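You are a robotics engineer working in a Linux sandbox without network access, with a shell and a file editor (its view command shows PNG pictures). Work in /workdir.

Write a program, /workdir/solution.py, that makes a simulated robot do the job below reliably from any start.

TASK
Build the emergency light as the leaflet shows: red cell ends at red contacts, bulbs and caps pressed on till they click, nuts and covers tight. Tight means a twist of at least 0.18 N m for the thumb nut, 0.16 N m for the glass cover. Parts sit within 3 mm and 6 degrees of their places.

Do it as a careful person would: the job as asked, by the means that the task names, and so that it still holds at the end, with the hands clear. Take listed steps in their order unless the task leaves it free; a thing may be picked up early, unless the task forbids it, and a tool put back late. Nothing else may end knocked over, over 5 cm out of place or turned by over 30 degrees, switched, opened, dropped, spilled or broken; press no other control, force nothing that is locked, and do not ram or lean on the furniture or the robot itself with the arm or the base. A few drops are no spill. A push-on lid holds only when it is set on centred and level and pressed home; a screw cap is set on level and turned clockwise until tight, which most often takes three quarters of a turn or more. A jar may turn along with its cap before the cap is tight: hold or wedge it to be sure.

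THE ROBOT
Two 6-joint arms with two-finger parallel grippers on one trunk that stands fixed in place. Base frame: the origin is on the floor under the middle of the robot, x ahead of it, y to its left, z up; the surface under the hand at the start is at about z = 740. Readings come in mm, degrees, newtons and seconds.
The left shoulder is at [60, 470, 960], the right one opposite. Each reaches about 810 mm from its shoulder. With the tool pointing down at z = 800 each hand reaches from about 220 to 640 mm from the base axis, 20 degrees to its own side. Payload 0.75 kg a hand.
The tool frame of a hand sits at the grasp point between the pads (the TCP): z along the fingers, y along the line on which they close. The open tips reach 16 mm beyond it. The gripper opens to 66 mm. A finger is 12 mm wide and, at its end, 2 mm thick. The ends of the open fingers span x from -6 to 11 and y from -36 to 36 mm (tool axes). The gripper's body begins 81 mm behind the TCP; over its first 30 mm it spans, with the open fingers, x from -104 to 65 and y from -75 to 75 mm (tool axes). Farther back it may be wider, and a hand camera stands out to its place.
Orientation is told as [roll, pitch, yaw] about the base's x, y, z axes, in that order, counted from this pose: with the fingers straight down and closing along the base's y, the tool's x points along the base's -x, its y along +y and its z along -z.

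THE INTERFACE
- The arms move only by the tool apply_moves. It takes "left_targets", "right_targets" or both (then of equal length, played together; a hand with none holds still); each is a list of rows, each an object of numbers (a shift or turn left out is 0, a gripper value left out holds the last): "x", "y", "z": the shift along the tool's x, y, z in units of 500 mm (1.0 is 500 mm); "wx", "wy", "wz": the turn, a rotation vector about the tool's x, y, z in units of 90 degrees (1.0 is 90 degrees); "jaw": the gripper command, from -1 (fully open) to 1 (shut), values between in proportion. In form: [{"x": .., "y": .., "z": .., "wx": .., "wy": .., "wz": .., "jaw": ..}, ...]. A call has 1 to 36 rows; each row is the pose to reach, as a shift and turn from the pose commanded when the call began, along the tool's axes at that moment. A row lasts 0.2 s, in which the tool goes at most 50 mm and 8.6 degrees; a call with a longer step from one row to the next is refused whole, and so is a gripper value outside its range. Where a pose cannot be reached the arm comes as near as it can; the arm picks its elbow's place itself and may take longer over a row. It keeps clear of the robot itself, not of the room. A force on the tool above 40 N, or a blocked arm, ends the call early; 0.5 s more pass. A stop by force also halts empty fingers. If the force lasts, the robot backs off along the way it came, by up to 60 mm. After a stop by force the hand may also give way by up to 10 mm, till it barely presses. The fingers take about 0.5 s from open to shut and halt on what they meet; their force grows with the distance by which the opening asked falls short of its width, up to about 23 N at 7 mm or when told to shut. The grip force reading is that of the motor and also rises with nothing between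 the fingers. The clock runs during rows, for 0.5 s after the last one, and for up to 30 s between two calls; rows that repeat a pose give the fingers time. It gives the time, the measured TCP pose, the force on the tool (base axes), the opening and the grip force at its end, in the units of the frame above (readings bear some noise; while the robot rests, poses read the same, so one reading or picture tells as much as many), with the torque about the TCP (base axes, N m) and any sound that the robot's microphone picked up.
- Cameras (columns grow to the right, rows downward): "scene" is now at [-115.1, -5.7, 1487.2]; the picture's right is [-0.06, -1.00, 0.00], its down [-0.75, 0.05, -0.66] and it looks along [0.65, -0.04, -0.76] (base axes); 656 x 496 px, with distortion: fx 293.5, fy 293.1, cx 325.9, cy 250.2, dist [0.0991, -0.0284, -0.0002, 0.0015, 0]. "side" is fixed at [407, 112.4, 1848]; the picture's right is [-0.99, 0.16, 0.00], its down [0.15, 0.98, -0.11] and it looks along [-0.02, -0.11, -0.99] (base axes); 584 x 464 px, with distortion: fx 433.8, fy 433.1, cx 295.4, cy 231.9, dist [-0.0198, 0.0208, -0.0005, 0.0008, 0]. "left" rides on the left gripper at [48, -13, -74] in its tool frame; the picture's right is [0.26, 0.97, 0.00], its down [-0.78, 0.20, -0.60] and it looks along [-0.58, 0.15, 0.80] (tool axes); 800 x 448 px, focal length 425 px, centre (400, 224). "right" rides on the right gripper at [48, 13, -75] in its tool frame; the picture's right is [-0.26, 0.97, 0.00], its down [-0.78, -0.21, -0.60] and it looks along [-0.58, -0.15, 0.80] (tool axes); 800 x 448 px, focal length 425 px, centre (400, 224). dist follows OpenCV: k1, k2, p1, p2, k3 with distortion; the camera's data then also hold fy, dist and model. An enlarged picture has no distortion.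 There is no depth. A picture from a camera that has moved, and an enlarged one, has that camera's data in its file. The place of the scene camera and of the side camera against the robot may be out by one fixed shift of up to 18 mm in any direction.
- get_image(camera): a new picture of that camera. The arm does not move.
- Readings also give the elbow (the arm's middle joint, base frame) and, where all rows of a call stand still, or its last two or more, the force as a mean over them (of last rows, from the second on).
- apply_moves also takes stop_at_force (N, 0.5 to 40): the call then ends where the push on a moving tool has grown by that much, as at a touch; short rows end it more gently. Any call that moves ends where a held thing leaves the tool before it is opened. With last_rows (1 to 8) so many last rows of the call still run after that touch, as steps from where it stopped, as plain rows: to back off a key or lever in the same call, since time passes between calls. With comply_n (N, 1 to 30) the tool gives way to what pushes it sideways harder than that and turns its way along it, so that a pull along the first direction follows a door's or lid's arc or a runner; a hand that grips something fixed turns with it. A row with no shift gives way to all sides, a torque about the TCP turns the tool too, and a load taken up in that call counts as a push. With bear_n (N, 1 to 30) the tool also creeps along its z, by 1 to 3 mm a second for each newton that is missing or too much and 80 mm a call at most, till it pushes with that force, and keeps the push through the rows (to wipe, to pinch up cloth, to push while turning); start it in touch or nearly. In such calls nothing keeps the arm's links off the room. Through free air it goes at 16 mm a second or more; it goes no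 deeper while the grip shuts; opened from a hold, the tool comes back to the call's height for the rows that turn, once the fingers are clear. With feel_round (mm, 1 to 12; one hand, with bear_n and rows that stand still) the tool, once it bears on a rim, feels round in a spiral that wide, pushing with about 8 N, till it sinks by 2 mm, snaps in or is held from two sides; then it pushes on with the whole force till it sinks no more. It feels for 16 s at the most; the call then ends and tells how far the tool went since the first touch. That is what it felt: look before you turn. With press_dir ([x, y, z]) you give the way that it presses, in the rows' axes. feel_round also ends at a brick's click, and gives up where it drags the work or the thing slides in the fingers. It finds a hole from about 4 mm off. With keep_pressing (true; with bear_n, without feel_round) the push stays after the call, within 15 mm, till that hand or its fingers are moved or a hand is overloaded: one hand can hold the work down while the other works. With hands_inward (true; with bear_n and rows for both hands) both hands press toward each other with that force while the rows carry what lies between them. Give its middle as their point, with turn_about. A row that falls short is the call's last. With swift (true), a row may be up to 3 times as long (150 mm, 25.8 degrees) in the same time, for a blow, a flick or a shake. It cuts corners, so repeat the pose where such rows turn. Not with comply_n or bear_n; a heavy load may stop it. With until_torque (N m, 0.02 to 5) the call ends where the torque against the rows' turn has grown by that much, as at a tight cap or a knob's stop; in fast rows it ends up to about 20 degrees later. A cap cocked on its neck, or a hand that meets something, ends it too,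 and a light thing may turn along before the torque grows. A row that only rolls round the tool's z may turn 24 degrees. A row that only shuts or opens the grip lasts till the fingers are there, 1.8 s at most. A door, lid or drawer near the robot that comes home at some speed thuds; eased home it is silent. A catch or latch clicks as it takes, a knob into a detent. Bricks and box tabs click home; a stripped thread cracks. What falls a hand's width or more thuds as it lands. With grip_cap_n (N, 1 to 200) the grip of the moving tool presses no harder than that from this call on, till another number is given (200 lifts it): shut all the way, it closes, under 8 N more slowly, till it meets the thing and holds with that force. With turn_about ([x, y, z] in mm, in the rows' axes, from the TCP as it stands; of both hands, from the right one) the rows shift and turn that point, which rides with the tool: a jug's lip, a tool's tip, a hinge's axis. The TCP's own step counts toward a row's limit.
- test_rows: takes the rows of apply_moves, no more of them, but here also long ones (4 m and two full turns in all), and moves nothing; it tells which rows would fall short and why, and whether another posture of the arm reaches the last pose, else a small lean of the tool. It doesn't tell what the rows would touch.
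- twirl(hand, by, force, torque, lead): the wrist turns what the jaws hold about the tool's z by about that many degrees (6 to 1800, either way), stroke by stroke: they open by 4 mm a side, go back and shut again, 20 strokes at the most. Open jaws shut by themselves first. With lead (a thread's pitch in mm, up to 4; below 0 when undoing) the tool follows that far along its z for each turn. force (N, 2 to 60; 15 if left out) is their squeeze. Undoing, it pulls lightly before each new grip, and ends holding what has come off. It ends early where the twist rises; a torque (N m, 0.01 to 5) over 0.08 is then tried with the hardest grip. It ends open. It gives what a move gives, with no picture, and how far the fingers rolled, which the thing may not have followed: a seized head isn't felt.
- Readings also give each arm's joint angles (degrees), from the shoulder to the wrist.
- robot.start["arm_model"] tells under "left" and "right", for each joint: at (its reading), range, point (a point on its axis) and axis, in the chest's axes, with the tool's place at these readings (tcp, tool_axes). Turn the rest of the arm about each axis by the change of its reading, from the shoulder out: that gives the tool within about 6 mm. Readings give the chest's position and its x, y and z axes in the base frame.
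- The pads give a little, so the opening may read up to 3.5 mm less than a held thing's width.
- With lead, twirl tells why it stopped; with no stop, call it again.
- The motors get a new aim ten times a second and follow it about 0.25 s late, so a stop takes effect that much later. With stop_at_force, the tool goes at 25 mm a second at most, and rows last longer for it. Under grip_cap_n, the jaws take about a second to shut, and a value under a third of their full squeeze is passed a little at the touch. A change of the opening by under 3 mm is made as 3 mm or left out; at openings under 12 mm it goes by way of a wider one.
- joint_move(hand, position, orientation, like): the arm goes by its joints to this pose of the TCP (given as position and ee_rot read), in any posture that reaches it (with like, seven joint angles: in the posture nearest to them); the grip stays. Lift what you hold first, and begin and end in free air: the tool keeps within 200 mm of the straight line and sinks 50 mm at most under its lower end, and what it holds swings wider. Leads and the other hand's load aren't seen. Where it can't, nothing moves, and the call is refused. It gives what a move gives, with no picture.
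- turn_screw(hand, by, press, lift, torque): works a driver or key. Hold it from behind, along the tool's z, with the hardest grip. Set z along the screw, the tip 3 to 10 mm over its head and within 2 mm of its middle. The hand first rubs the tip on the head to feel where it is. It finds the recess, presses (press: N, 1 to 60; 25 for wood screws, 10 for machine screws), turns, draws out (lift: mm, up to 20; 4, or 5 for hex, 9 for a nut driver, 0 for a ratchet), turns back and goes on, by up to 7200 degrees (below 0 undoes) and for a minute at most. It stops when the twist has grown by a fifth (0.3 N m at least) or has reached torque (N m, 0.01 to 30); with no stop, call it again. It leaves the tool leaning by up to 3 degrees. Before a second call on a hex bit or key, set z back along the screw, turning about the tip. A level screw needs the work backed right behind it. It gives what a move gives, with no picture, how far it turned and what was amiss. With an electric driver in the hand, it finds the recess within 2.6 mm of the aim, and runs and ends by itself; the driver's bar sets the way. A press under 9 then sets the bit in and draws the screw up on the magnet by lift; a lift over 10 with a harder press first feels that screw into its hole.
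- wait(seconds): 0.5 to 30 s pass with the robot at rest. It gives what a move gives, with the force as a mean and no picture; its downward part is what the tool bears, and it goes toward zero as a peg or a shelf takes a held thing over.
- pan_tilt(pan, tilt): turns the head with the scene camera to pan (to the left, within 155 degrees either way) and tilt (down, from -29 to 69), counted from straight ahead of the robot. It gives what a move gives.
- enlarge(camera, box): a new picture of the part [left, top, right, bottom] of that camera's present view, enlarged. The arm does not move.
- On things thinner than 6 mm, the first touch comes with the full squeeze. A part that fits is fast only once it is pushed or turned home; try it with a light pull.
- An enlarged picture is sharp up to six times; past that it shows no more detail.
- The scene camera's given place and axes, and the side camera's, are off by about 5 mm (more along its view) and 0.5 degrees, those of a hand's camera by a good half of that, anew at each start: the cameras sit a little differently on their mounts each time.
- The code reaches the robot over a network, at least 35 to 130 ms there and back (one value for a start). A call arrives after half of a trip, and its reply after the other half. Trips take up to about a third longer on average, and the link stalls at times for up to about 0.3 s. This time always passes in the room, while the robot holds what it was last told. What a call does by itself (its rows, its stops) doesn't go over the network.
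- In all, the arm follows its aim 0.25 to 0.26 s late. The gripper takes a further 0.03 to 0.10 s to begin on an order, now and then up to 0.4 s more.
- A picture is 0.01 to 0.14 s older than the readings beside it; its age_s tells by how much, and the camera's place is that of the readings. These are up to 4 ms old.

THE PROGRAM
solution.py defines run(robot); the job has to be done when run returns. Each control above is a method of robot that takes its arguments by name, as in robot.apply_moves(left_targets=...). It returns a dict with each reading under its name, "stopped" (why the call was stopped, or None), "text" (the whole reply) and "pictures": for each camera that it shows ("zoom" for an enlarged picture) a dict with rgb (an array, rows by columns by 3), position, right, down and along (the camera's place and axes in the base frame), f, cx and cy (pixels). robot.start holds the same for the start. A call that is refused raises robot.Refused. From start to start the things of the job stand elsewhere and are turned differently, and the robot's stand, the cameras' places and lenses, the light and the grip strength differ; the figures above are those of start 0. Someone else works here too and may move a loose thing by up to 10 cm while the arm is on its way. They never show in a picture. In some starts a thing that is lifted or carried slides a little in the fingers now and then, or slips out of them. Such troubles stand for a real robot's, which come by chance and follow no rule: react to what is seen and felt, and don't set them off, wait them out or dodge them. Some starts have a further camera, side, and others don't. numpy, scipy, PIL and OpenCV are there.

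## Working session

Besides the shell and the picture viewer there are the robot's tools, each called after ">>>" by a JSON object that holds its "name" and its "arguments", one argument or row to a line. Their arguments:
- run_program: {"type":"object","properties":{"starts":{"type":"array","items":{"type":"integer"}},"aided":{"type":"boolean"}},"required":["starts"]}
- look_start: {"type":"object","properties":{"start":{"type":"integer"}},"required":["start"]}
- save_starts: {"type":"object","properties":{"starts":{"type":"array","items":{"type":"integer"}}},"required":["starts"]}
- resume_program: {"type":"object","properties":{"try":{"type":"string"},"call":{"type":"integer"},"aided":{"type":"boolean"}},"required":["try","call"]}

Start 0 reads:
time: 0.0
left_position: [341.7, 87.6, 1002.9]
left_ee_rot: [0.8, 0.6, -0.2]
left_wrist_force: [0.8, 0.4, -0.3]
left_torque: [-0.01, 0.03, 0.0]
left_finger_gap: 66.0
left_gripper_force: 0.0
left_joint angles: [53.6, 24.5, 0.0, 66.7, 0.0, 89.9, 53.4]
left_elbow: [166.1, 326.0, 1208.1]
right_position: [320.2, -148.1, 1057.2]
right_ee_rot: [-0.8, 0.5, 0.2]
right_wrist_force: [0.0, 0.1, 0.0]
right_torque: [0.03, -0.03, -0.02]
right_finger_gap: 66.0
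right_gripper_force: 0.1
right_joint angles: [51.1, 11.4, 0.0, 75.8, -0.1, 93.7, 50.8]
right_elbow: [134.3, -379.0, 1242.1]
chest position: [-0.1, 0.1, 960.0]
chest axes: [[1.0, -0.0002, 0.0], [0.0002, 1.0, 0.0], [0.0, 0.0, 1.0]]
head pan, tilt: [-3.6, 49.0]
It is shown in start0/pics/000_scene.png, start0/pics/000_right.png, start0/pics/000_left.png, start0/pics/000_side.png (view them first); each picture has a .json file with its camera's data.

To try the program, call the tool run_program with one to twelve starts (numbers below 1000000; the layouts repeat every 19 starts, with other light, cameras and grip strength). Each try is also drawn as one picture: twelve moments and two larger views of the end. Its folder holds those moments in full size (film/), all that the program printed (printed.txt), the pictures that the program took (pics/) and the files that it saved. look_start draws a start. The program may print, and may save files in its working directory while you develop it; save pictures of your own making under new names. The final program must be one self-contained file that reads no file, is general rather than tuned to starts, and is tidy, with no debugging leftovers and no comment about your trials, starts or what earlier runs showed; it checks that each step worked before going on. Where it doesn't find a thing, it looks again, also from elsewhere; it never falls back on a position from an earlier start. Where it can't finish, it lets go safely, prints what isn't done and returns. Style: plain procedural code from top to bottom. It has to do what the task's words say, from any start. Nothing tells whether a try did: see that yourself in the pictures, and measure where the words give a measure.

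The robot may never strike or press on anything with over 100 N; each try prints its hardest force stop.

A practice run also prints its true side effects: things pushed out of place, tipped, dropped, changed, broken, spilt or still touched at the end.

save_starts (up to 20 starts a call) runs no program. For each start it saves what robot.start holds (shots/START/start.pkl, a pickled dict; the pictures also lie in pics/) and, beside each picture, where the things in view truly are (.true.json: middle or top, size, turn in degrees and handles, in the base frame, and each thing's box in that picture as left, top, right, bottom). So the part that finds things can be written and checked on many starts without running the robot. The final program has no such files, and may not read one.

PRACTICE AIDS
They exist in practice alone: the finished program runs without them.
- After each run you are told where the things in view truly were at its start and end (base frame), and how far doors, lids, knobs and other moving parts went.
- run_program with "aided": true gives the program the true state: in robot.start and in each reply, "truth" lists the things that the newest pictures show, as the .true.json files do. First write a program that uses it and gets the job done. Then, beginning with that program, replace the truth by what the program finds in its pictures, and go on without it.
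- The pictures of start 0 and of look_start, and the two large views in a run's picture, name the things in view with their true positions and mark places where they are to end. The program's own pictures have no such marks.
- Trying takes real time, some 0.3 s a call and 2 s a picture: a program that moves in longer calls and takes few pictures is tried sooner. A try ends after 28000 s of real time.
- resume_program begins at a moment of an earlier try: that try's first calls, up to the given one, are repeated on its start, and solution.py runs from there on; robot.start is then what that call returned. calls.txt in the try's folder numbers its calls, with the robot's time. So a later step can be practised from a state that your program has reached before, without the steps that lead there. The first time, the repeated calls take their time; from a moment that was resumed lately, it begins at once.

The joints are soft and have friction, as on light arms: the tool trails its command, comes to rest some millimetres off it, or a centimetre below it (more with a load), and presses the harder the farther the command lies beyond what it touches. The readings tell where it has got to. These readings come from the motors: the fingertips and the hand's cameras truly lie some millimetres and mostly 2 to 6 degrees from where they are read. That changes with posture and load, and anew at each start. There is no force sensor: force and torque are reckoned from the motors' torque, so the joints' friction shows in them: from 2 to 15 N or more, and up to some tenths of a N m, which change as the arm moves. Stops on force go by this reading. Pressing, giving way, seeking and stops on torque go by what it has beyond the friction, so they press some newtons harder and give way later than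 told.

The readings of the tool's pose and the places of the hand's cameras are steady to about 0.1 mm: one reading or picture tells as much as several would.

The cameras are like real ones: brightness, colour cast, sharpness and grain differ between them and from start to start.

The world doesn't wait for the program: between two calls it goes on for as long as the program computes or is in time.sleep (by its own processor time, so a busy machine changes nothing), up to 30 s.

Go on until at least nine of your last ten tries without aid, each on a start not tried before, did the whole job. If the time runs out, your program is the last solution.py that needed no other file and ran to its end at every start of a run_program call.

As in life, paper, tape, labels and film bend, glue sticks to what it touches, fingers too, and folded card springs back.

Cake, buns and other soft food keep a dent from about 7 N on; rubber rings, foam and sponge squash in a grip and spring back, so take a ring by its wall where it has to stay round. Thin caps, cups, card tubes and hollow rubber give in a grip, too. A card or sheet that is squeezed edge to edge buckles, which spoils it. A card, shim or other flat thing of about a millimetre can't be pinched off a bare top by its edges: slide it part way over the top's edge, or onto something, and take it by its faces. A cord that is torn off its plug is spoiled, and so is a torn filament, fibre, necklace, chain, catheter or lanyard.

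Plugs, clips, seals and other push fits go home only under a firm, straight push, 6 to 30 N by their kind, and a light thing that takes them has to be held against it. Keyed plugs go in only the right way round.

```bash
cd /workdir; ls -laR . | head -50; nproc; free -g; python3 --version; cat start0/pics/*.json
```

```text
.:
total 16
drwxr-xr-x  4 agent agent 4096 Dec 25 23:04 .
drwxr-xr-x 22 root  root  4096 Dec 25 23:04 ..
drwxr-xr-x  2 agent agent 4096 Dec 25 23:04 pics
drwxr-xr-x  3 agent agent 4096 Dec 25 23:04 start0

./pics:
total 8
drwxr-xr-x 2 agent agent 4096 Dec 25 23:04 .
drwxr-xr-x 4 agent agent 4096 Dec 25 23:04 ..

./start0:
total 12
drwxr-xr-x 3 agent agent 4096 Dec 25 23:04 .
drwxr-xr-x 4 agent agent 4096 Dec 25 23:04 ..
drwxr-xr-x 2 agent agent 4096 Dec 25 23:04 pics

./start0/pics:
total 1760
drwxr-xr-x 2 agent agent   4096 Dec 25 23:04 .
drwxr-xr-x 3 agent agent   4096 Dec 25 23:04 ..
-rw-r--r-- 1 agent agent    194 Jan  1  1970 000_left.json
-rw-r--r-- 1 agent agent 423477 Jan  1  1970 000_left.png
-rw-r--r-- 1 agent agent    197 Jan  1  1970 000_right.json
-rw-r--r-- 1 agent agent 437122 Jan  1  1970 000_right.png
-rw-r--r-- 1 agent agent    275 Jan  1  1970 000_scene.json
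-rw-r--r-- 1 agent agent 486679 Jan  1  1970 000_scene.png
-rw-r--r-- 1 agent agent    274 Jan  1  1970 000_side.json
-rw-r--r-- 1 agent agent 424653 Jan  1  1970 000_side.png
2
               total        used        free      shared  buff/cache   available
Mem:               3           0           3           0           0           3
Swap:              0           0           0
Python 3.13.15
{"position": [295.1, 73.8, 1077.4], "right": [-0.2519, 0.9677, 0.0162], "down": [0.7833, 0.1941, 0.5906], "along": [0.5684, 0.1615, -0.8068], "f": 425.4, "cx": 400.0, "cy": 224.0, "age_s": 0.11}{"position": [272.8, -134.4, 1132.2], "right": [0.2523, 0.9675, -0.0162], "down": [0.7827, -0.1942, 0.5914], "along": [0.569, -0.162, -0.8062], "f": 425.4, "cx": 400.0, "cy": 224.0, "age_s": 0.083}{"position": [-115.1, -5.7, 1487.2], "right": [-0.0629, -0.998, 0.0], "down": [-0.7536, 0.0475, -0.6557], "along": [0.6544, -0.0413, -0.7551], "f": 293.5, "cx": 325.9, "cy": 250.2, "fy": 293.1, "dist": [0.0991, -0.0284, -0.0002, 0.0015, 0], "model": "radial", "age_s": 0.083}{"position": [407.0, 112.4, 1848.0], "right": [-0.9878, 0.1554, 0.0], "down": [0.1545, 0.9818, -0.1103], "along": [-0.0171, -0.109, -0.9939], "f": 433.8, "cx": 295.4, "cy": 231.9, "fy": 433.1, "dist": [-0.0198, 0.0208, -0.0005, 0.0008, 0], "model": "radial", "age_s": 0.084}
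```

View /workdir/start0/pics/000_scene.png

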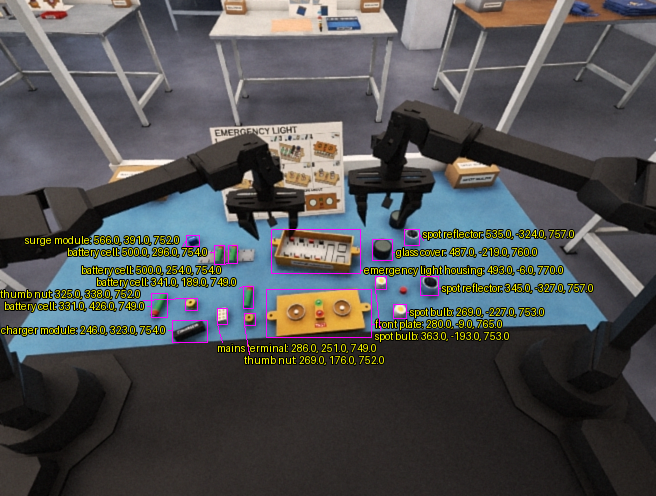

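View /workdir/start0/pics/000_right.png

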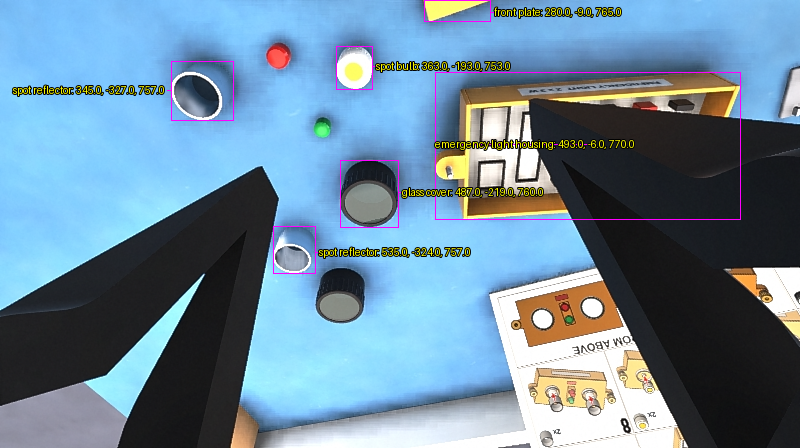

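View /workdir/start0/pics/000_left.png

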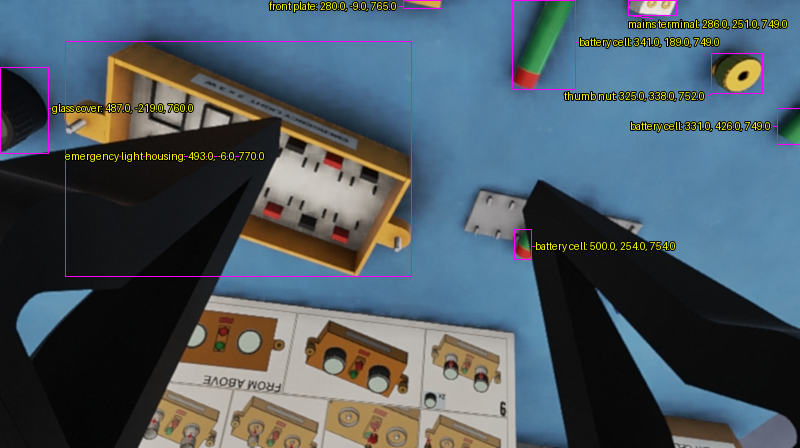

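View /workdir/start0/pics/000_side.png

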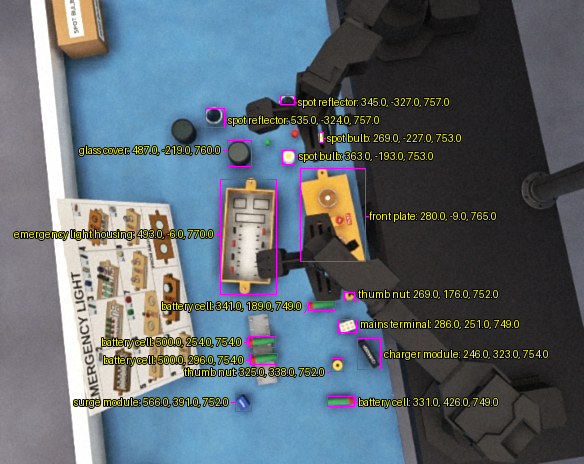

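>>> {"name": "save_starts", "arguments": {
  "starts": [0,1,2,3,4,5,6,7,8,9,10,11,12,13,14,15,16,17,18]
}}

```text
shots/0: start.pkl, pics/000_scene.true.json, pics/000_right.true.json, pics/000_left.true.json, pics/000_side.true.json
shots/1: start.pkl, pics/000_scene.true.json, pics/000_right.true.json, pics/000_left.true.json, pics/000_side.true.json
shots/2: start.pkl, pics/000_scene.true.json, pics/000_right.true.json, pics/000_left.true.json, pics/000_side.true.json
shots/3: start.pkl, pics/000_scene.true.json, pics/000_right.true.json, pics/000_left.true.json, pics/000_side.true.json
shots/4: start.pkl, pics/000_scene.true.json, pics/000_right.true.json, pics/000_left.true.json, pics/000_side.true.json
shots/5: start.pkl, pics/000_scene.true.json, pics/000_right.true.json, pics/000_left.true.json, pics/000_side.true.json
shots/6: start.pkl, pics/000_scene.true.json, pics/000_right.true.json, pics/000_left.true.json, pics/000_side.true.json
shots/7: start.pkl, pics/000_scene.true.json, pics/000_right.true.json, pics/000_left.true.json, pics/000_side.true.json
shots/8: start.pkl, pics/000_scene.true.json, pics/000_right.true.json, pics/000_left.true.json, pics/000_side.true.json
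shots/9: start.pkl, pics/000_scene.true.json, pics/000_right.true.json, pics/000_left.true.json, pics/000_side.true.json
shots/10: start.pkl, pics/000_scene.true.json, pics/000_right.true.json, pics/000_left.true.json, pics/000_side.true.json
shots/11: start.pkl, pics/000_scene.true.json, pics/000_right.true.json, pics/000_left.true.json, pics/000_side.true.json
shots/12: start.pkl, pics/000_scene.true.json, pics/000_right.true.json, pics/000_left.true.json, pics/000_side.true.json
shots/13: start.pkl, pics/000_scene.true.json, pics/000_right.true.json, pics/000_left.true.json, pics/000_side.true.json
shots/14: start.pkl, pics/000_scene.true.json, pics/000_right.true.json, pics/000_left.true.json, pics/000_side.true.json
shots/15: start.pkl, pics/000_scene.true.json, pics/000_right.true.json, pics/000_left.true.json, pics/000_side.true.json
shots/16: start.pkl, pics/000_scene.true.json, pics/000_right.true.json, pics/000_left.true.json, pics/000_side.true.json
shots/17: start.pkl, pics/000_scene.true.json, pics/000_right.true.json, pics/000_left.true.json, pics/000_side.true.json
shots/18: start.pkl, pics/000_scene.true.json, pics/000_right.true.json, pics/000_left.true.json, pics/000_side.true.json
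```

>>> {"name": "look_start", "arguments": {
  "start": 1
}}

```text
time: 0.0
left_position: [314.9, 161.0, 1068.8]
left_ee_rot: [0.6, 0.5, -0.1]
left_wrist_force: [-1.1, -1.1, 0.2]
left_torque: [-0.08, -0.04, 0.0]
left_finger_gap: 66.0
left_gripper_force: 0.0
left_joint angles: [50.5, 8.7, 0.0, 77.3, 0.0, 94.8, 50.3]
left_elbow: [126.2, 389.9, 1248.1]
right_position: [269.4, -102.9, 1062.0]
right_ee_rot: [-0.8, 0.4, 0.2]
right_wrist_force: [0.9, 0.2, 0.7]
right_torque: [0.01, -0.01, -0.02]
right_finger_gap: 66.0
right_gripper_force: 0.0
right_joint angles: [60.3, 13.2, 0.0, 72.3, 0.0, 95.4, 60.0]
right_elbow: [123.0, -360.1, 1238.1]
chest position: [0.1, -0.2, 960.1]
chest axes: [[1.0, -0.0002, 0.0], [0.0002, 1.0, 0.0], [0.0, 0.0, 1.0]]
head pan, tilt: [10.7, 50.0]
pictures: runs/002_start1/pics/000_scene.png, runs/002_start1/pics/000_right.png, runs/002_start1/pics/000_left.png, runs/002_start1/pics/000_side.png
```

```bash
cd /workdir; ls shots/0 shots/0/pics; cat shots/0/pics/000_scene.true.json; echo; cat shots/0/pics/000_side.true.json; python3 -c "
import pickle
d=pickle.load(open('shots/0/start.pkl','rb'))
for k,v in d.items():
    if k=='pictures':
        for c,p in v.items(): print(c,{a:(b.shape if a=='rgb' else b) for a,b in p.items()})
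    else: print(k,':',v)
"; pip list 2>/dev/null
```

```text
shots/0:
pics
start.pkl

shots/0/pics:
000_left.json
000_left.png
000_left.true.json
000_right.json
000_right.png
000_right.true.json
000_scene.json
000_scene.png
000_scene.true.json
000_side.json
000_side.png
000_side.true.json
{"time_s": 0.0, "things": [{"name": "emergency light housing", "centre": [493.0, -6.0, 770.0], "size": [284.0, 120.0, 60.0], "yaw": -102.0, "tilt": 0, "foot_top_z": [740.0, 800.0], "box": [271, 229, 360, 273]}, {"name": "battery cell", "centre": [331.0, 426.0, 749.0], "size": [65.0, 18.0, 18.0], "yaw": 174.0, "tilt": 0, "foot_top_z": [740.0, 758.0], "box": [151, 293, 167, 317]}, {"name": "battery cell", "centre": [500.0, 296.0, 754.0], "size": [65.0, 18.0, 18.0], "yaw": 0.0, "tilt": 0, "foot_top_z": [745.0, 763.0], "box": [214, 245, 224, 264]}, {"name": "battery cell", "centre": [500.0, 254.0, 754.0], "size": [65.0, 18.0, 18.0], "yaw": 0.0, "tilt": 0, "foot_top_z": [745.0, 763.0], "box": [228, 245, 237, 263]}, {"name": "battery cell", "centre": [341.0, 189.0, 749.0], "size": [65.0, 18.0, 18.0], "yaw": -2.0, "tilt": 0, "foot_top_z": [740.0, 758.0], "box": [243, 286, 253, 308]}, {"name": "charger module", "centre": [246.0, 323.0, 754.0], "size": [18.0, 70.0, 28.0], "yaw": -158.0, "tilt": 0, "foot_top_z": [740.0, 768.0], "box": [172, 320, 207, 342]}, {"name": "mains terminal", "centre": [286.0, 251.0, 749.0], "size": [22.0, 36.0, 19.0], "yaw": -81.0, "tilt": 0, "foot_top_z": [740.0, 759.0], "box": [217, 308, 227, 324]}, {"name": "surge module", "centre": [566.0, 391.0, 752.0], "size": [22.0, 28.0, 24.0], "yaw": 28.0, "tilt": 0, "foot_top_z": [740.0, 764.0], "box": [186, 235, 199, 246]}, {"name": "front plate", "centre": [280.0, -9.0, 765.0], "size": [284.0, 120.0, 26.0], "yaw": -88.0, "tilt":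 0, "foot_top_z": [752.0, 778.0], "box": [266, 289, 371, 337]}, {"name": "spot reflector", "centre": [345.0, -327.0, 757.0], "size": [41.0, 41.0, 34.0], "yaw": -176.0, "tilt": 0, "foot_top_z": [740.0, 774.0], "box": [420, 276, 438, 295]}, {"name": "spot reflector", "centre": [535.0, -324.0, 757.0], "size": [41.0, 41.0, 34.0], "yaw": 98.0, "tilt": 0, "foot_top_z": [740.0, 774.0], "box": [404, 229, 419, 245]}, {"name": "thumb nut", "centre": [269.0, 176.0, 752.0], "size": [26.0, 26.0, 24.0], "yaw": 88.0, "tilt": 0, "foot_top_z": [740.0, 764.0], "box": [244, 313, 255, 325]}, {"name": "spot bulb", "centre": [363.0, -193.0, 753.0], "size": [30.0, 30.0, 26.0], "yaw": -20.0, "tilt": 0, "foot_top_z": [740.0, 766.0], "box": [375, 276, 386, 289]}, {"name": "glass cover", "centre": [487.0, -219.0, 760.0], "size": [57.0, 57.0, 40.0], "yaw": -73.0, "tilt": 0, "foot_top_z": [740.0, 780.0], "box": [372, 239, 392, 260]}, {"name": "thumb nut", "centre": [325.0, 338.0, 752.0], "size": [26.0, 26.0, 24.0], "yaw": 99.0, "tilt": 0, "foot_top_z": [740.0, 764.0], "box": [185, 298, 197, 310]}, {"name": "spot bulb", "centre": [269.0, -227.0, 753.0], "size": [30.0, 30.0, 26.0], "yaw": -85.0, "tilt": 0, "foot_top_z": [740.0, 766.0], "box": [393, 304, 406, 318]}]}
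{"time_s": 0.0, "things": [{"name": "emergency light housing", "centre": [493.0, -6.0, 770.0], "size": [284.0, 120.0, 60.0], "yaw": -102.0, "tilt": 0, "foot_top_z": [740.0, 800.0], "box": [220, 179, 276, 294]}, {"name": "battery cell", "centre": [331.0, 426.0, 749.0], "size": [65.0, 18.0, 18.0], "yaw": 174.0, "tilt": 0, "foot_top_z": [740.0, 758.0], "box": [327, 396, 354, 406]}, {"name": "battery cell", "centre": [500.0, 296.0, 754.0], "size": [65.0, 18.0, 18.0], "yaw": 0.0, "tilt": 0, "foot_top_z": [745.0, 763.0], "box": [250, 353, 277, 364]}, {"name": "battery cell", "centre": [500.0, 254.0, 754.0], "size": [65.0, 18.0, 18.0], "yaw": 0.0, "tilt": 0, "foot_top_z": [745.0, 763.0], "box": [248, 336, 275, 347]}, {"name": "battery cell", "centre": [341.0, 189.0, 749.0], "size": [65.0, 18.0, 18.0], "yaw": -2.0, "tilt": 0, "foot_top_z": [740.0, 758.0], "box": [308, 301, 335, 310]}, {"name": "charger module", "centre": [246.0, 323.0, 754.0], "size": [18.0, 70.0, 28.0], "yaw": -158.0, "tilt": 0, "foot_top_z": [740.0, 768.0], "box": [357, 338, 380, 369]}, {"name": "mains terminal", "centre": [286.0, 251.0, 749.0], "size": [22.0, 36.0, 19.0], "yaw": -81.0, "tilt": 0, "foot_top_z": [740.0, 759.0], "box": [338, 319, 356, 332]}, {"name": "surge module", "centre": [566.0, 391.0, 752.0], "size": [22.0, 28.0, 24.0], "yaw": 28.0, "tilt": 0, "foot_top_z": [740.0, 764.0], "box": [235, 393, 251, 411]}, {"name": "front plate", "centre": [280.0, -9.0, 765.0], "size": [284.0, 120.0, 26.0], "yaw": -88.0, "tilt": 0, "foot_top_z": [752.0, 778.0], "box": [300, 168, 365, 261]}, {"name": "spot reflector", "centre": [345.0, -327.0, 757.0], "size": [41.0, 41.0, 34.0], "yaw": -176.0, "tilt": 0, "foot_top_z": [740.0, 774.0], "box": [280, 95, 294, 104]}, {"name": "spot reflector", "centre": [535.0, -324.0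, 757.0], "size": [41.0, 41.0, 34.0], "yaw": 98.0, "tilt": 0, "foot_top_z": [740.0, 774.0], "box": [205, 108, 224, 127]}, {"name": "thumb nut", "centre": [269.0, 176.0, 752.0], "size": [26.0, 26.0, 24.0], "yaw": 88.0, "tilt": 0, "foot_top_z": [740.0, 764.0], "box": [344, 292, 354, 301]}, {"name": "spot bulb", "centre": [363.0, -193.0, 753.0], "size": [30.0, 30.0, 26.0], "yaw": -20.0, "tilt": 0, "foot_top_z": [740.0, 766.0], "box": [282, 150, 295, 164]}, {"name": "glass cover", "centre": [487.0, -219.0, 760.0], "size": [57.0, 57.0, 40.0], "yaw": -73.0, "tilt": 0, "foot_top_z": [740.0, 780.0], "box": [227, 140, 251, 166]}, {"name": "thumb nut", "centre": [325.0, 338.0, 752.0], "size": [26.0, 26.0, 24.0], "yaw": 99.0, "tilt": 0, "foot_top_z": [740.0, 764.0], "box": [331, 358, 343, 371]}, {"name": "spot bulb", "centre": [269.0, -227.0, 753.0], "size": [30.0, 30.0, 26.0], "yaw": -85.0, "tilt": 0, "foot_top_z": [740.0, 766.0], "box": [319, 132, 323, 142]}]}stopped : None
text : time: 0.0
left_position: [341.7, 87.6, 1002.9]
left_ee_rot: [0.8, 0.6, -0.2]
left_wrist_force: [0.8, 0.4, -0.3]
left_torque: [-0.01, 0.03, 0.0]
left_finger_gap: 66.0
left_gripper_force: 0.0
left_joint angles: [53.6, 24.5, 0.0, 66.7, 0.0, 89.9, 53.4]
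left_elbow: [166.1, 326.0, 1208.1]
right_position: [320.2, -148.1, 1057.2]
right_ee_rot: [-0.8, 0.5, 0.2]
right_wrist_force: [0.0, 0.1, 0.0]
right_torque: [0.03, -0.03, -0.02]
right_finger_gap: 66.0
right_gripper_force: 0.1
right_joint angles: [51.1, 11.4, 0.0, 75.8, -0.1, 93.7, 50.8]
right_elbow: [134.3, -379.0, 1242.1]
chest position: [-0.1, 0.1, 960.0]
chest axes: [[1.0, -0.0002, 0.0], [0.0002, 1.0, 0.0], [0.0, 0.0, 1.0]]
head pan, tilt: [-3.6, 49.0]
time : 0.0
left_position : [341.7, 87.6, 1002.9]
left_ee_rot : [0.8, 0.6, -0.2]
left_wrist_force : [0.8, 0.4, -0.3]
left_torque : [-0.01, 0.03, 0.0]
left_finger_gap : 66.0
left_gripper_force : 0.0
left_joint angles : [53.6, 24.5, 0.0, 66.7, 0.0, 89.9, 53.4]
left_elbow : [166.1, 326.0, 1208.1]
right_position : [320.2, -148.1, 1057.2]
right_ee_rot : [-0.8, 0.5, 0.2]
right_wrist_force : [0.0, 0.1, 0.0]
right_torque : [0.03, -0.03, -0.02]
right_finger_gap : 66.0
right_gripper_force : 0.1
right_joint angles : [51.1, 11.4, 0.0, 75.8, -0.1, 93.7, 50.8]
right_elbow : [134.3, -379.0, 1242.1]
chest position : [-0.1, 0.1, 960.0]
chest axes : [[1.0, -0.0002, 0.0], [0.0002, 1.0, 0.0], [0.0, 0.0, 1.0]]
head pan, tilt : [-3.6, 49.0]
scene {'position': array([-115.1,   -5.7, 1487.2]), 'right': array([-0.0629, -0.998 ,  0.    ]), 'down': array([-0.7536,  0.0475, -0.6557]), 'along': array([ 0.6544, -0.0413, -0.7551]), 'f': 293.5, 'cx': 325.9, 'cy': 250.2, 'fy': 293.1, 'dist': array([ 0.0991, -0.0284, -0.0002,  0.0015,  0.    ]), 'model': 'radial', 'age_s': 0.083, 'rgb': (496, 656, 3)}
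right {'position': array([ 272.8, -134.4, 1132.2]), 'right': array([ 0.2523,  0.9675, -0.0162]), 'down': array([ 0.7827, -0.1942,  0.5914]), 'along': array([ 0.569 , -0.162 , -0.8062]), 'f': 425.4, 'cx': 400.0, 'cy': 224.0, 'age_s': 0.083, 'rgb': (448, 800, 3)}
left {'position': array([ 295.1,   73.8, 1077.4]), 'right': array([-0.2519,  0.9677,  0.0162]), 'down': array([0.7833, 0.1941, 0.5906]), 'along': array([ 0.5684,  0.1615, -0.8068]), 'f': 425.4, 'cx': 400.0, 'cy': 224.0, 'age_s': 0.11, 'rgb': (448, 800, 3)}
side {'position': array([ 407. ,  112.4, 1848. ]), 'right': array([-0.9878,  0.1554,  0.    ]), 'down': array([ 0.1545,  0.9818, -0.1103]), 'along': array([-0.0171, -0.109 , -0.9939]), 'f': 433.8, 'cx': 295.4, 'cy': 231.9, 'fy': 433.1, 'dist': array([-0.0198,  0.0208, -0.0005,  0.0008,  0.    ]), 'model': 'radial', 'age_s': 0.084, 'rgb': (464, 584, 3)}
arm_model : {'left': {'at': [53.62, 24.47, 0.0, 66.65, 0.0, 89.9, 53.36], 'range': [[-175.0, 175.0], [-104.0, 70.0], [0.0, 0.0], [2.0, 178.0], [-175.0, 175.0], [-105.0, 126.0], [-175.0, 175.0]], 'point': [[60.0, 470.0, -48.1], [60.0, 470.0, 0.0], [60.0, 470.0, 0.0], [165.9, 326.3, 248.4], [284.5, 165.4, 244.5], [343.8, 84.9, 242.6], [342.7, 86.4, 137.8]], 'axis': [[0.0, 0.0, -1.0], [0.8051, 0.5932, 0.0], [0.0, 0.0, 0.0], [0.8051, 0.5932, 0.0], [-0.5931, 0.8049, 0.0195], [0.8051, 0.5932, 0.0001], [0.0104, -0.0143, 0.9998]], 'slides': [False, False, False, False, False, False, False], 'tcp': [341.8, 87.7, 42.8], 'tool_axes': [[-0.9999, 0.0036, 0.0097], [0.0038, 0.9999, 0.0143], [-0.0096, 0.0143, -0.9999]]}, 'right': {'at': [51.08, 11.39, 0.0, 75.85, -0.06, 93.71, 50.8], 'range': [[-175.0, 175.0], [-104.0, 70.0], [0.0, 0.0], [2.0, 178.0], [-175.0, 175.0], [-105.0, 126.0], [-175.0, 175.0]], 'point': [[60.0, -470.0, -48.0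], [60.0, -470.0, 0.0], [60.0, -470.0, 0.0], [133.9, -378.5, 282.3], [259.4, -223.1, 291.9], [322.2, -145.3, 296.8], [321.2, -146.8, 192.0]], 'axis': [[0.0, 0.0, 1.0], [-0.778, 0.6283, 0.0], [0.0, 0.0, 0.0], [-0.778, 0.6283, 0.0], [0.6276, 0.7771, 0.0481], [-0.778, 0.6283, -0.001], [-0.0097, -0.0135, -0.9999]], 'slides': [False, False, False, False, False, False, False], 'tcp': [320.3, -148.1, 97.0], 'tool_axes': [[-1.0, -0.0039, 0.0089], [-0.004, 0.9999, -0.0135], [-0.0089, -0.0135, -0.9999]]}}
```

View /workdir/runs/002_start1/pics/000_scene.png

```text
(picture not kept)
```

```bash
cd /workdir; cat > solution.py <<'EOF'
import numpy as np, time
from scipy.spatial.transform import Rotation as Rot
from PIL import Image
R0=np.diag([-1.,1,-1])
def run(robot):
    s=robot.start
    print(dir(robot))
    t=time.time()
    r=robot.apply_moves(left_targets=[{"y":0.06*i,"z":-0.02*min(i,3)} for i in range(1,6)],right_targets=[{"y":-0.06*i,"z":-0.01*min(i,3)} for i in range(1,6)])
    print(r['text']); print(r.keys(), r['pictures'].keys(), time.time()-t)
    r=robot.get_image(camera="scene")
    print(r['text']); print(r.keys(), time.time()-t)
    for box in ([205,120,350,228],[205,120,280,176],[275,120,350,176],[205,165,280,221],[275,165,350,221],[265,215,375,297],[262,272,375,350],[365,210,465,285],[365,260,465,335],[145,280,260,350],[170,215,270,290]):
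        r=robot.enlarge(camera="scene",box=box)
        p=r['pictures']['zoom']
        print(box,{a:(b.shape if a=='rgb' else b) for a,b in p.items()}, time.time()-t)
    print(r['text'])
    r=robot.get_image(camera="side")
EOF
```

```text
(no output)
```

>>> {"name": "run_program", "arguments": {
  "starts": [0]
}}

```text
start 0: the program ran to its end; ended at 3 s after 14 calls; force stops 0; side effects: none; picture: runs/003_start0/film.png
truly, at the start (base frame, mm): emergency light housing middle [493.0, -6.0, 770.0], turned -102.0 degrees; battery cell middle [331.0, 426.0, 749.0], turned 174.0 degrees; battery cell middle [500.0, 296.0, 754.0], turned 0.0 degrees; battery cell middle [500.0, 254.0, 754.0], turned 0.0 degrees; battery cell middle [341.0, 189.0, 749.0], turned -2.0 degrees; charger module middle [246.0, 323.0, 754.0], turned -158.0 degrees; mains terminal middle [286.0, 251.0, 749.0], turned -81.0 degrees; surge module middle [566.0, 391.0, 752.0], turned 28.0 degrees; front plate middle [280.0, -9.0, 765.0], turned -88.0 degrees; spot reflector middle [345.0, -327.0, 757.0], turned -176.0 degrees; spot reflector middle [535.0, -324.0, 757.0], turned 98.0 degrees; thumb nut middle [269.0, 176.0, 752.0], turned 88.0 degrees; spot bulb middle [363.0, -193.0, 753.0], turned -20.0 degrees; glass cover middle [487.0, -219.0, 760.0], turned -73.0 degrees; thumb nut middle [325.0, 338.0, 752.0], turned 99.0 degrees; spot bulb middle [269.0, -227.0, 753.0], turned -85.0 degrees
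truly, at the end (base frame, mm): emergency light housing middle [493.0, -6.0, 770.0], turned -102.0 degrees; battery cell middle [331.0, 426.0, 749.0], turned 174.0 degrees; battery cell middle [500.0, 296.0, 754.0], turned 0.0 degrees; battery cell middle [500.0, 254.0, 754.0], turned 0.0 degrees; battery cell middle [341.0, 189.0, 749.0], turned -2.0 degrees; charger module middle [246.0, 323.0, 754.0], turned -158.0 degrees; mains terminal middle [286.0, 251.0, 749.0], turned -81.0 degrees; surge module middle [566.0, 391.0, 752.0], turned 28.0 degrees; front plate middle [280.0, -9.0, 765.0], turned -88.0 degrees; spot reflector middle [345.0, -327.0, 757.0], turned -176.0 degrees; spot reflector middle [535.0, -324.0, 757.0], turned 98.0 degrees; thumb nut middle [269.0, 176.0, 752.0], turned 88.0 degrees; spot bulb middle [363.0, -193.0, 753.0], turned -20.0 degrees; glass cover middle [487.0, -219.0, 760.0], turned -73.0 degrees; thumb nut middle [325.0, 338.0, 752.0], turned 99.0 degrees; spot bulb middle [269.0, -227.0, 753.0], turned -85.0 degrees
': 445.1, 'cy': 1140.1, 'age_s': 0.085, 'rgb': (502, 656, 3)} 2.465646982192993
[205, 165, 280, 221] {'position': array([-115.1,   -5.8, 1487.2]), 'right': array([-0.0627, -0.998 ,  0.    ]), 'down': array([-0.7536,  0.0474, -0.6557]), 'along': array([ 0.6544, -0.0411, -0.7551]), 'f': 2615.3, 'cx': 1061.4, 'cy': 755.5, 'age_s': 0.091, 'rgb': (502, 656, 3)} 2.8942813873291016
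[275, 165, 350, 221] {'position': array([-115.1,   -5.8, 1487.2]), 'right': array([-0.0627, -0.998 ,  0.    ]), 'down': array([-0.7536,  0.0474, -0.6557]), 'along': array([ 0.6544, -0.0411, -0.7551]), 'f': 2575.1, 'cx': 444.9, 'cy': 749.5, 'age_s': 0.087, 'rgb': (502, 656, 3)} 3.277092456817627
[265, 215, 375, 297] {'position': array([-115.1,   -5.8, 1487.2]), 'right': array([-0.0627, -0.998 ,  0.    ]), 'down': array([-0.7536,  0.0474, -0.6557]), 'along': array([ 0.6544, -0.0411, -0.7551]), 'f': 1756.3, 'cx': 363.0, 'cy': 216.1, 'age_s': 0.107, 'rgb': (502, 656, 3)} 3.70475435256958
[262, 272, 375, 350] {'position': array([-115.1,   -5.8, 1487.2]), 'right': array([-0.0627, -0.998 ,  0.    ]), 'down': array([-0.7536,  0.0474, -0.6557]), 'along': array([ 0.6544, -0.0411, -0.7551]), 'f': 1710.9, 'cx': 371.0, 'cy': -100.9, 'age_s': 0.103, 'rgb': (502, 656, 3)} 4.119407415390015
[365, 210, 465, 285] {'position': array([-115.1,   -5.8, 1487.2]), 'right': array([-0.0627, -0.998 ,  0.    ]), 'down': array([-0.7536,  0.0474, -0.6557]), 'along': array([ 0.6544, -0.0411, -0.7551]), 'f': 1969.2, 'cx': -259.0, 'cy': 268.7, 'age_s': 0.086, 'rgb': (502, 656, 3)} 4.574330806732178
[365, 260, 465, 335] {'position': array([-115.1,   -5.8, 1487.2]), 'right': array([-0.0627, -0.998 ,  0.    ]), 'down': array([-0.7536,  0.0474, -0.6557]), 'along': array([ 0.6544, -0.0411, -0.7551]), 'f': 1977.3, 'cx': -260.7, 'cy': -65.1, 'age_s': 0.092, 'rgb': (502, 656, 3)} 5.018834114074707
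[145, 280, 260, 350] {'position': array([-115.1,   -5.8, 1487.2]), 'right': array([-0.0627, -0.998 ,  0.    ]), 'down': array([-0.7536,  0.0474, -0.6557]), 'along': array([ 0.6544, -0.0411, -0.7551]), 'f': 1740.5, 'cx': 1041.6, 'cy': -127.3, 'age_s': 0.098, 'rgb': (502, 656, 3)} 5.43401312828064
[170, 215, 270, 290] {'position': array([-115.1,   -5.8, 1487.2]), 'right': array([-0.0627, -0.998 ,  0.    ]), 'down': array([-0.7536,  0.0474, -0.6557]), 'along': array([ 0.6544, -0.0411, -0.7551]), 'f': 1969.2, 'cx': 1026.1, 'cy': 235.3, 'age_s': 0.094, 'rgb': (502, 656, 3)} 5.869041442871094
6.71 times; it has an f, cx and cy of its own
```

```bash
cd /workdir; ls -R runs/003_start0; cat runs/003_start0/printed.txt | head -60; cat runs/003_start0/calls.txt
```

```text
runs/003_start0:
calls.txt
film
film.png
pics
printed.txt
solution.py

runs/003_start0/film:
00_0s.png
01_0s.png
02_0s.png
03_2s.png
04_2s.png
05_2s.png
06_2s.png
07_2s.png
08_2s.png
09_3s.png
10_3s.png
11_3s.png

runs/003_start0/pics:
000_left.json
000_left.png
000_right.json
000_right.png
000_scene.json
000_scene.png
000_side.json
000_side.png
002_scene.json
002_scene.png
003_zoom.json
003_zoom.png
004_zoom.json
004_zoom.png
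005_zoom.json
005_zoom.png
006_zoom.json
006_zoom.png
007_zoom.json
007_zoom.png
008_zoom.json
008_zoom.png
009_zoom.json
009_zoom.png
010_zoom.json
010_zoom.png
011_zoom.json
011_zoom.png
012_zoom.json
012_zoom.png
013_zoom.json
013_zoom.png
014_side.json
014_side.png
['Refused', '__class__', '__delattr__', '__dict__', '__dir__', '__doc__', '__eq__', '__firstlineno__', '__format__', '__ge__', '__getattr__', '__getattribute__', '__getstate__', '__gt__', '__hash__', '__init__', '__init_subclass__', '__le__', '__lt__', '__module__', '__ne__', '__new__', '__reduce__', '__reduce_ex__', '__repr__', '__setattr__', '__sizeof__', '__static_attributes__', '__str__', '__subclasshook__', '__weakref__', '_answer', '_n', 'start']
time: 1.6
left_position: [343.0, 235.3, 1033.7]
left_ee_rot: [0.8, 0.9, -0.1]
left_wrist_force: [9.5, -9.7, 5.3]
left_torque: [0.15, 0.3, 0.01]
left_finger_gap: 66.0
left_gripper_force: 0.1
left_joint angles: [39.7, 2.6, 0.0, 92.0, 0.0, 86.7, 39.6]
left_elbow: [116.0, 423.0, 1257.0]
right_position: [323.1, -296.5, 1073.5]
right_ee_rot: [-0.6, 0.9, 0.1]
right_wrist_force: [9.6, 6.4, 5.3]
right_torque: [-0.25, 0.21, 0.01]
right_finger_gap: 66.0
right_gripper_force: 0.0
right_joint angles: [33.4, -7.6, 0.0, 96.1, 0.0, 92.6, 33.3]
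right_elbow: [76.1, -459.1, 1265.1]
left joints allow a turn about the tool's z of: [210.0, -130.0]
right joints allow a turn about the tool's z of: [140.0, -200.0]
chest position: [-0.1, 0.1, 960.0]
chest axes: [[1.0, 0.0, 0.0], [0.0, 1.0, 0.0], [0.0, 0.0, 1.0]]
head pan, tilt: [-3.6, 49.0]
dict_keys(['stopped', 'text', 'time', 'left_position', 'left_ee_rot', 'left_wrist_force', 'left_torque', 'left_finger_gap', 'left_gripper_force', 'left_joint angles', 'left_elbow', 'right_position', 'right_ee_rot', 'right_wrist_force', 'right_torque', 'right_finger_gap', 'right_gripper_force', 'right_joint angles', 'right_elbow', "left joints allow a turn about the tool's z of", "right joints allow a turn about the tool's z of", 'chest position', 'chest axes', 'head pan, tilt', 'pictures']) dict_keys([]) 0.4419569969177246
taken
dict_keys(['stopped', 'text', 'taken', 'pictures']) 1.0745234489440918
[205, 120, 350, 228] {'position': array([-115.1,   -5.8, 1487.2]), 'right': array([-0.0627, -0.998 ,  0.    ]), 'down': array([-0.7536,  0.0474, -0.6557]), 'along': array([ 0.6544, -0.0411, -0.7551]), 'f': 1344.0, 'cx': 545.8, 'cy': 593.8, 'age_s': 0.106, 'rgb': (502, 656, 3)} 1.5947740077972412
[205, 120, 280, 176] {'position': array([-115.1,   -5.8, 1487.2]), 'right': array([-0.0627, -0.998 ,  0.    ]), 'down': array([-0.7536,  0.0474, -0.6557]), 'along': array([ 0.6544, -0.0411, -0.7551]), 'f': 2618.1, 'cx': 1058.3, 'cy': 1145.9, 'age_s': 0.079, 'rgb': (502, 656, 3)} 2.076953649520874
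[275, 120, 350, 176] {'position': array([-115.1,   -5.8, 1487.2]), 'right': array([-0.0627, -0.998 ,  0.    ]), 'down': array([-0.7536,  0.0474, -0.6557]), 'along': array([ 0.6544, -0.0411, -0.7551]), 'f': 2588.4, 'cx': 445.1, 'cy': 1140.1, 'age_s': 0.085, 'rgb': (502, 656, 3)} 2.465646982192993
[205, 165, 280, 221] {'position': array([-115.1,   -5.8, 1487.2]), 'right': array([-0.0627, -0.998 ,  0.    ]), 'down': array([-0.7536,  0.0474, -0.6557]), 'along': array([ 0.6544, -0.0411, -0.7551]), 'f': 2615.3, 'cx': 1061.4, 'cy': 755.5, 'age_s': 0.091, 'rgb': (502, 656, 3)} 2.8942813873291016
[275, 165, 350, 221] {'position': array([-115.1,   -5.8, 1487.2]), 'right': array([-0.0627, -0.998 ,  0.    ]), 'down': array([-0.7536,  0.0474, -0.6557]), 'along': array([ 0.6544, -0.0411, -0.7551]), 'f': 2575.1, 'cx': 444.9, 'cy': 749.5, 'age_s': 0.087, 'rgb': (502, 656, 3)} 3.277092456817627
[265, 215, 375, 297] {'position': array([-115.1,   -5.8, 1487.2]), 'right': array([-0.0627, -0.998 ,  0.    ]), 'down': array([-0.7536,  0.0474, -0.6557]), 'along': array([ 0.6544, -0.0411, -0.7551]), 'f': 1756.3, 'cx': 363.0, 'cy': 216.1, 'age_s': 0.107, 'rgb': (502, 656, 3)} 3.70475435256958
[262, 272, 375, 350] {'position': array([-115.1,   -5.8, 1487.2]), 'right': array([-0.0627, -0.998 ,  0.    ]), 'down': array([-0.7536,  0.0474, -0.6557]), 'along': array([ 0.6544, -0.0411, -0.7551]), 'f': 1710.9, 'cx': 371.0, 'cy': -100.9, 'age_s': 0.103, 'rgb': (502, 656, 3)} 4.119407415390015
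[365, 210, 465, 285] {'position': array([-115.1,   -5.8, 1487.2]), 'right': array([-0.0627, -0.998 ,  0.    ]), 'down': array([-0.7536,  0.0474, -0.6557]), 'along': array([ 0.6544, -0.0411, -0.7551]), 'f': 1969.2, 'cx': -259.0, 'cy': 268.7, 'age_s': 0.086, 'rgb': (502, 656, 3)} 4.574330806732178
[365, 260, 465, 335] {'position': array([-115.1,   -5.8, 1487.2]), 'right': array([-0.0627, -0.998 ,  0.    ]), 'down': array([-0.7536,  0.0474, -0.6557]), 'along': array([ 0.6544, -0.0411, -0.7551]), 'f': 1977.3, 'cx': -260.7, 'cy': -65.1, 'age_s': 0.092, 'rgb': (502, 656, 3)} 5.018834114074707
[145, 280, 260, 350] {'position': array([-115.1,   -5.8, 1487.2]), 'right': array([-0.0627, -0.998 ,  0.    ]), 'down': array([-0.7536,  0.0474, -0.6557]), 'along': array([ 0.6544, -0.0411, -0.7551]), 'f': 1740.5, 'cx': 1041.6, 'cy': -127.3, 'age_s': 0.098, 'rgb': (502, 656, 3)} 5.43401312828064
[170, 215, 270, 290] {'position': array([-115.1,   -5.8, 1487.2]), 'right': array([-0.0627, -0.998 ,  0.    ]), 'down': array([-0.7536,  0.0474, -0.6557]), 'along': array([ 0.6544, -0.0411, -0.7551]), 'f': 1969.2, 'cx': 1026.1, 'cy': 235.3, 'age_s': 0.094, 'rgb': (502, 656, 3)} 5.869041442871094
6.71 times; it has an f, cx and cy of its own
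1 1.6 s apply_moves
2 1.8 s get_image
3 1.9 s enlarge
4 2.1 s enlarge
5 2.2 s enlarge
6 2.4 s enlarge
7 2.5 s enlarge
8 2.6 s enlarge
9 2.7 s enlarge
10 2.9 s enlarge
11 3.0 s enlarge
12 3.2 s enlarge
13 3.3 s enlarge
14 3.4 s get_image
```

View /workdir/runs/003_start0/film.png

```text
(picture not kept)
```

```bash
cd /workdir; mkdir -p v; cat > mont.py <<'EOF'
import sys
from PIL import Image, ImageDraw
import os
def mont(files,out,cols=2,scale=1.0,crop=None):
    ims=[Image.open(f).convert('RGB') for f in files]
    if crop: ims=[i.crop(crop) for i in ims]
    ims=[i.resize((int(i.width*scale),int(i.height*scale)),Image.LANCZOS) for i in ims]
    w=max(i.width for i in ims);h=max(i.height for i in ims)
    rows=(len(ims)+cols-1)//cols
    M=Image.new('RGB',(w*cols,h*rows))
    d=ImageDraw.Draw(M)
    for k,i in enumerate(ims):
        M.paste(i,((k%cols)*w,(k//cols)*h))
        d.text(((k%cols)*w+2,(k//cols)*h+2),os.path.basename(files[k]),fill=(255,255,0))
    M.save(out)
if __name__=='__main__':
    mont(sys.argv[4:],sys.argv[1],int(sys.argv[2]),float(sys.argv[3]))
EOF
python3 mont.py v/a.png 2 1 runs/003_start0/pics/00[4-7]_zoom.png; python3 mont.py v/b.png 3 0.9 runs/003_start0/pics/00[89]_zoom.png runs/003_start0/pics/01?_zoom.png
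```

```text
(no output)
```

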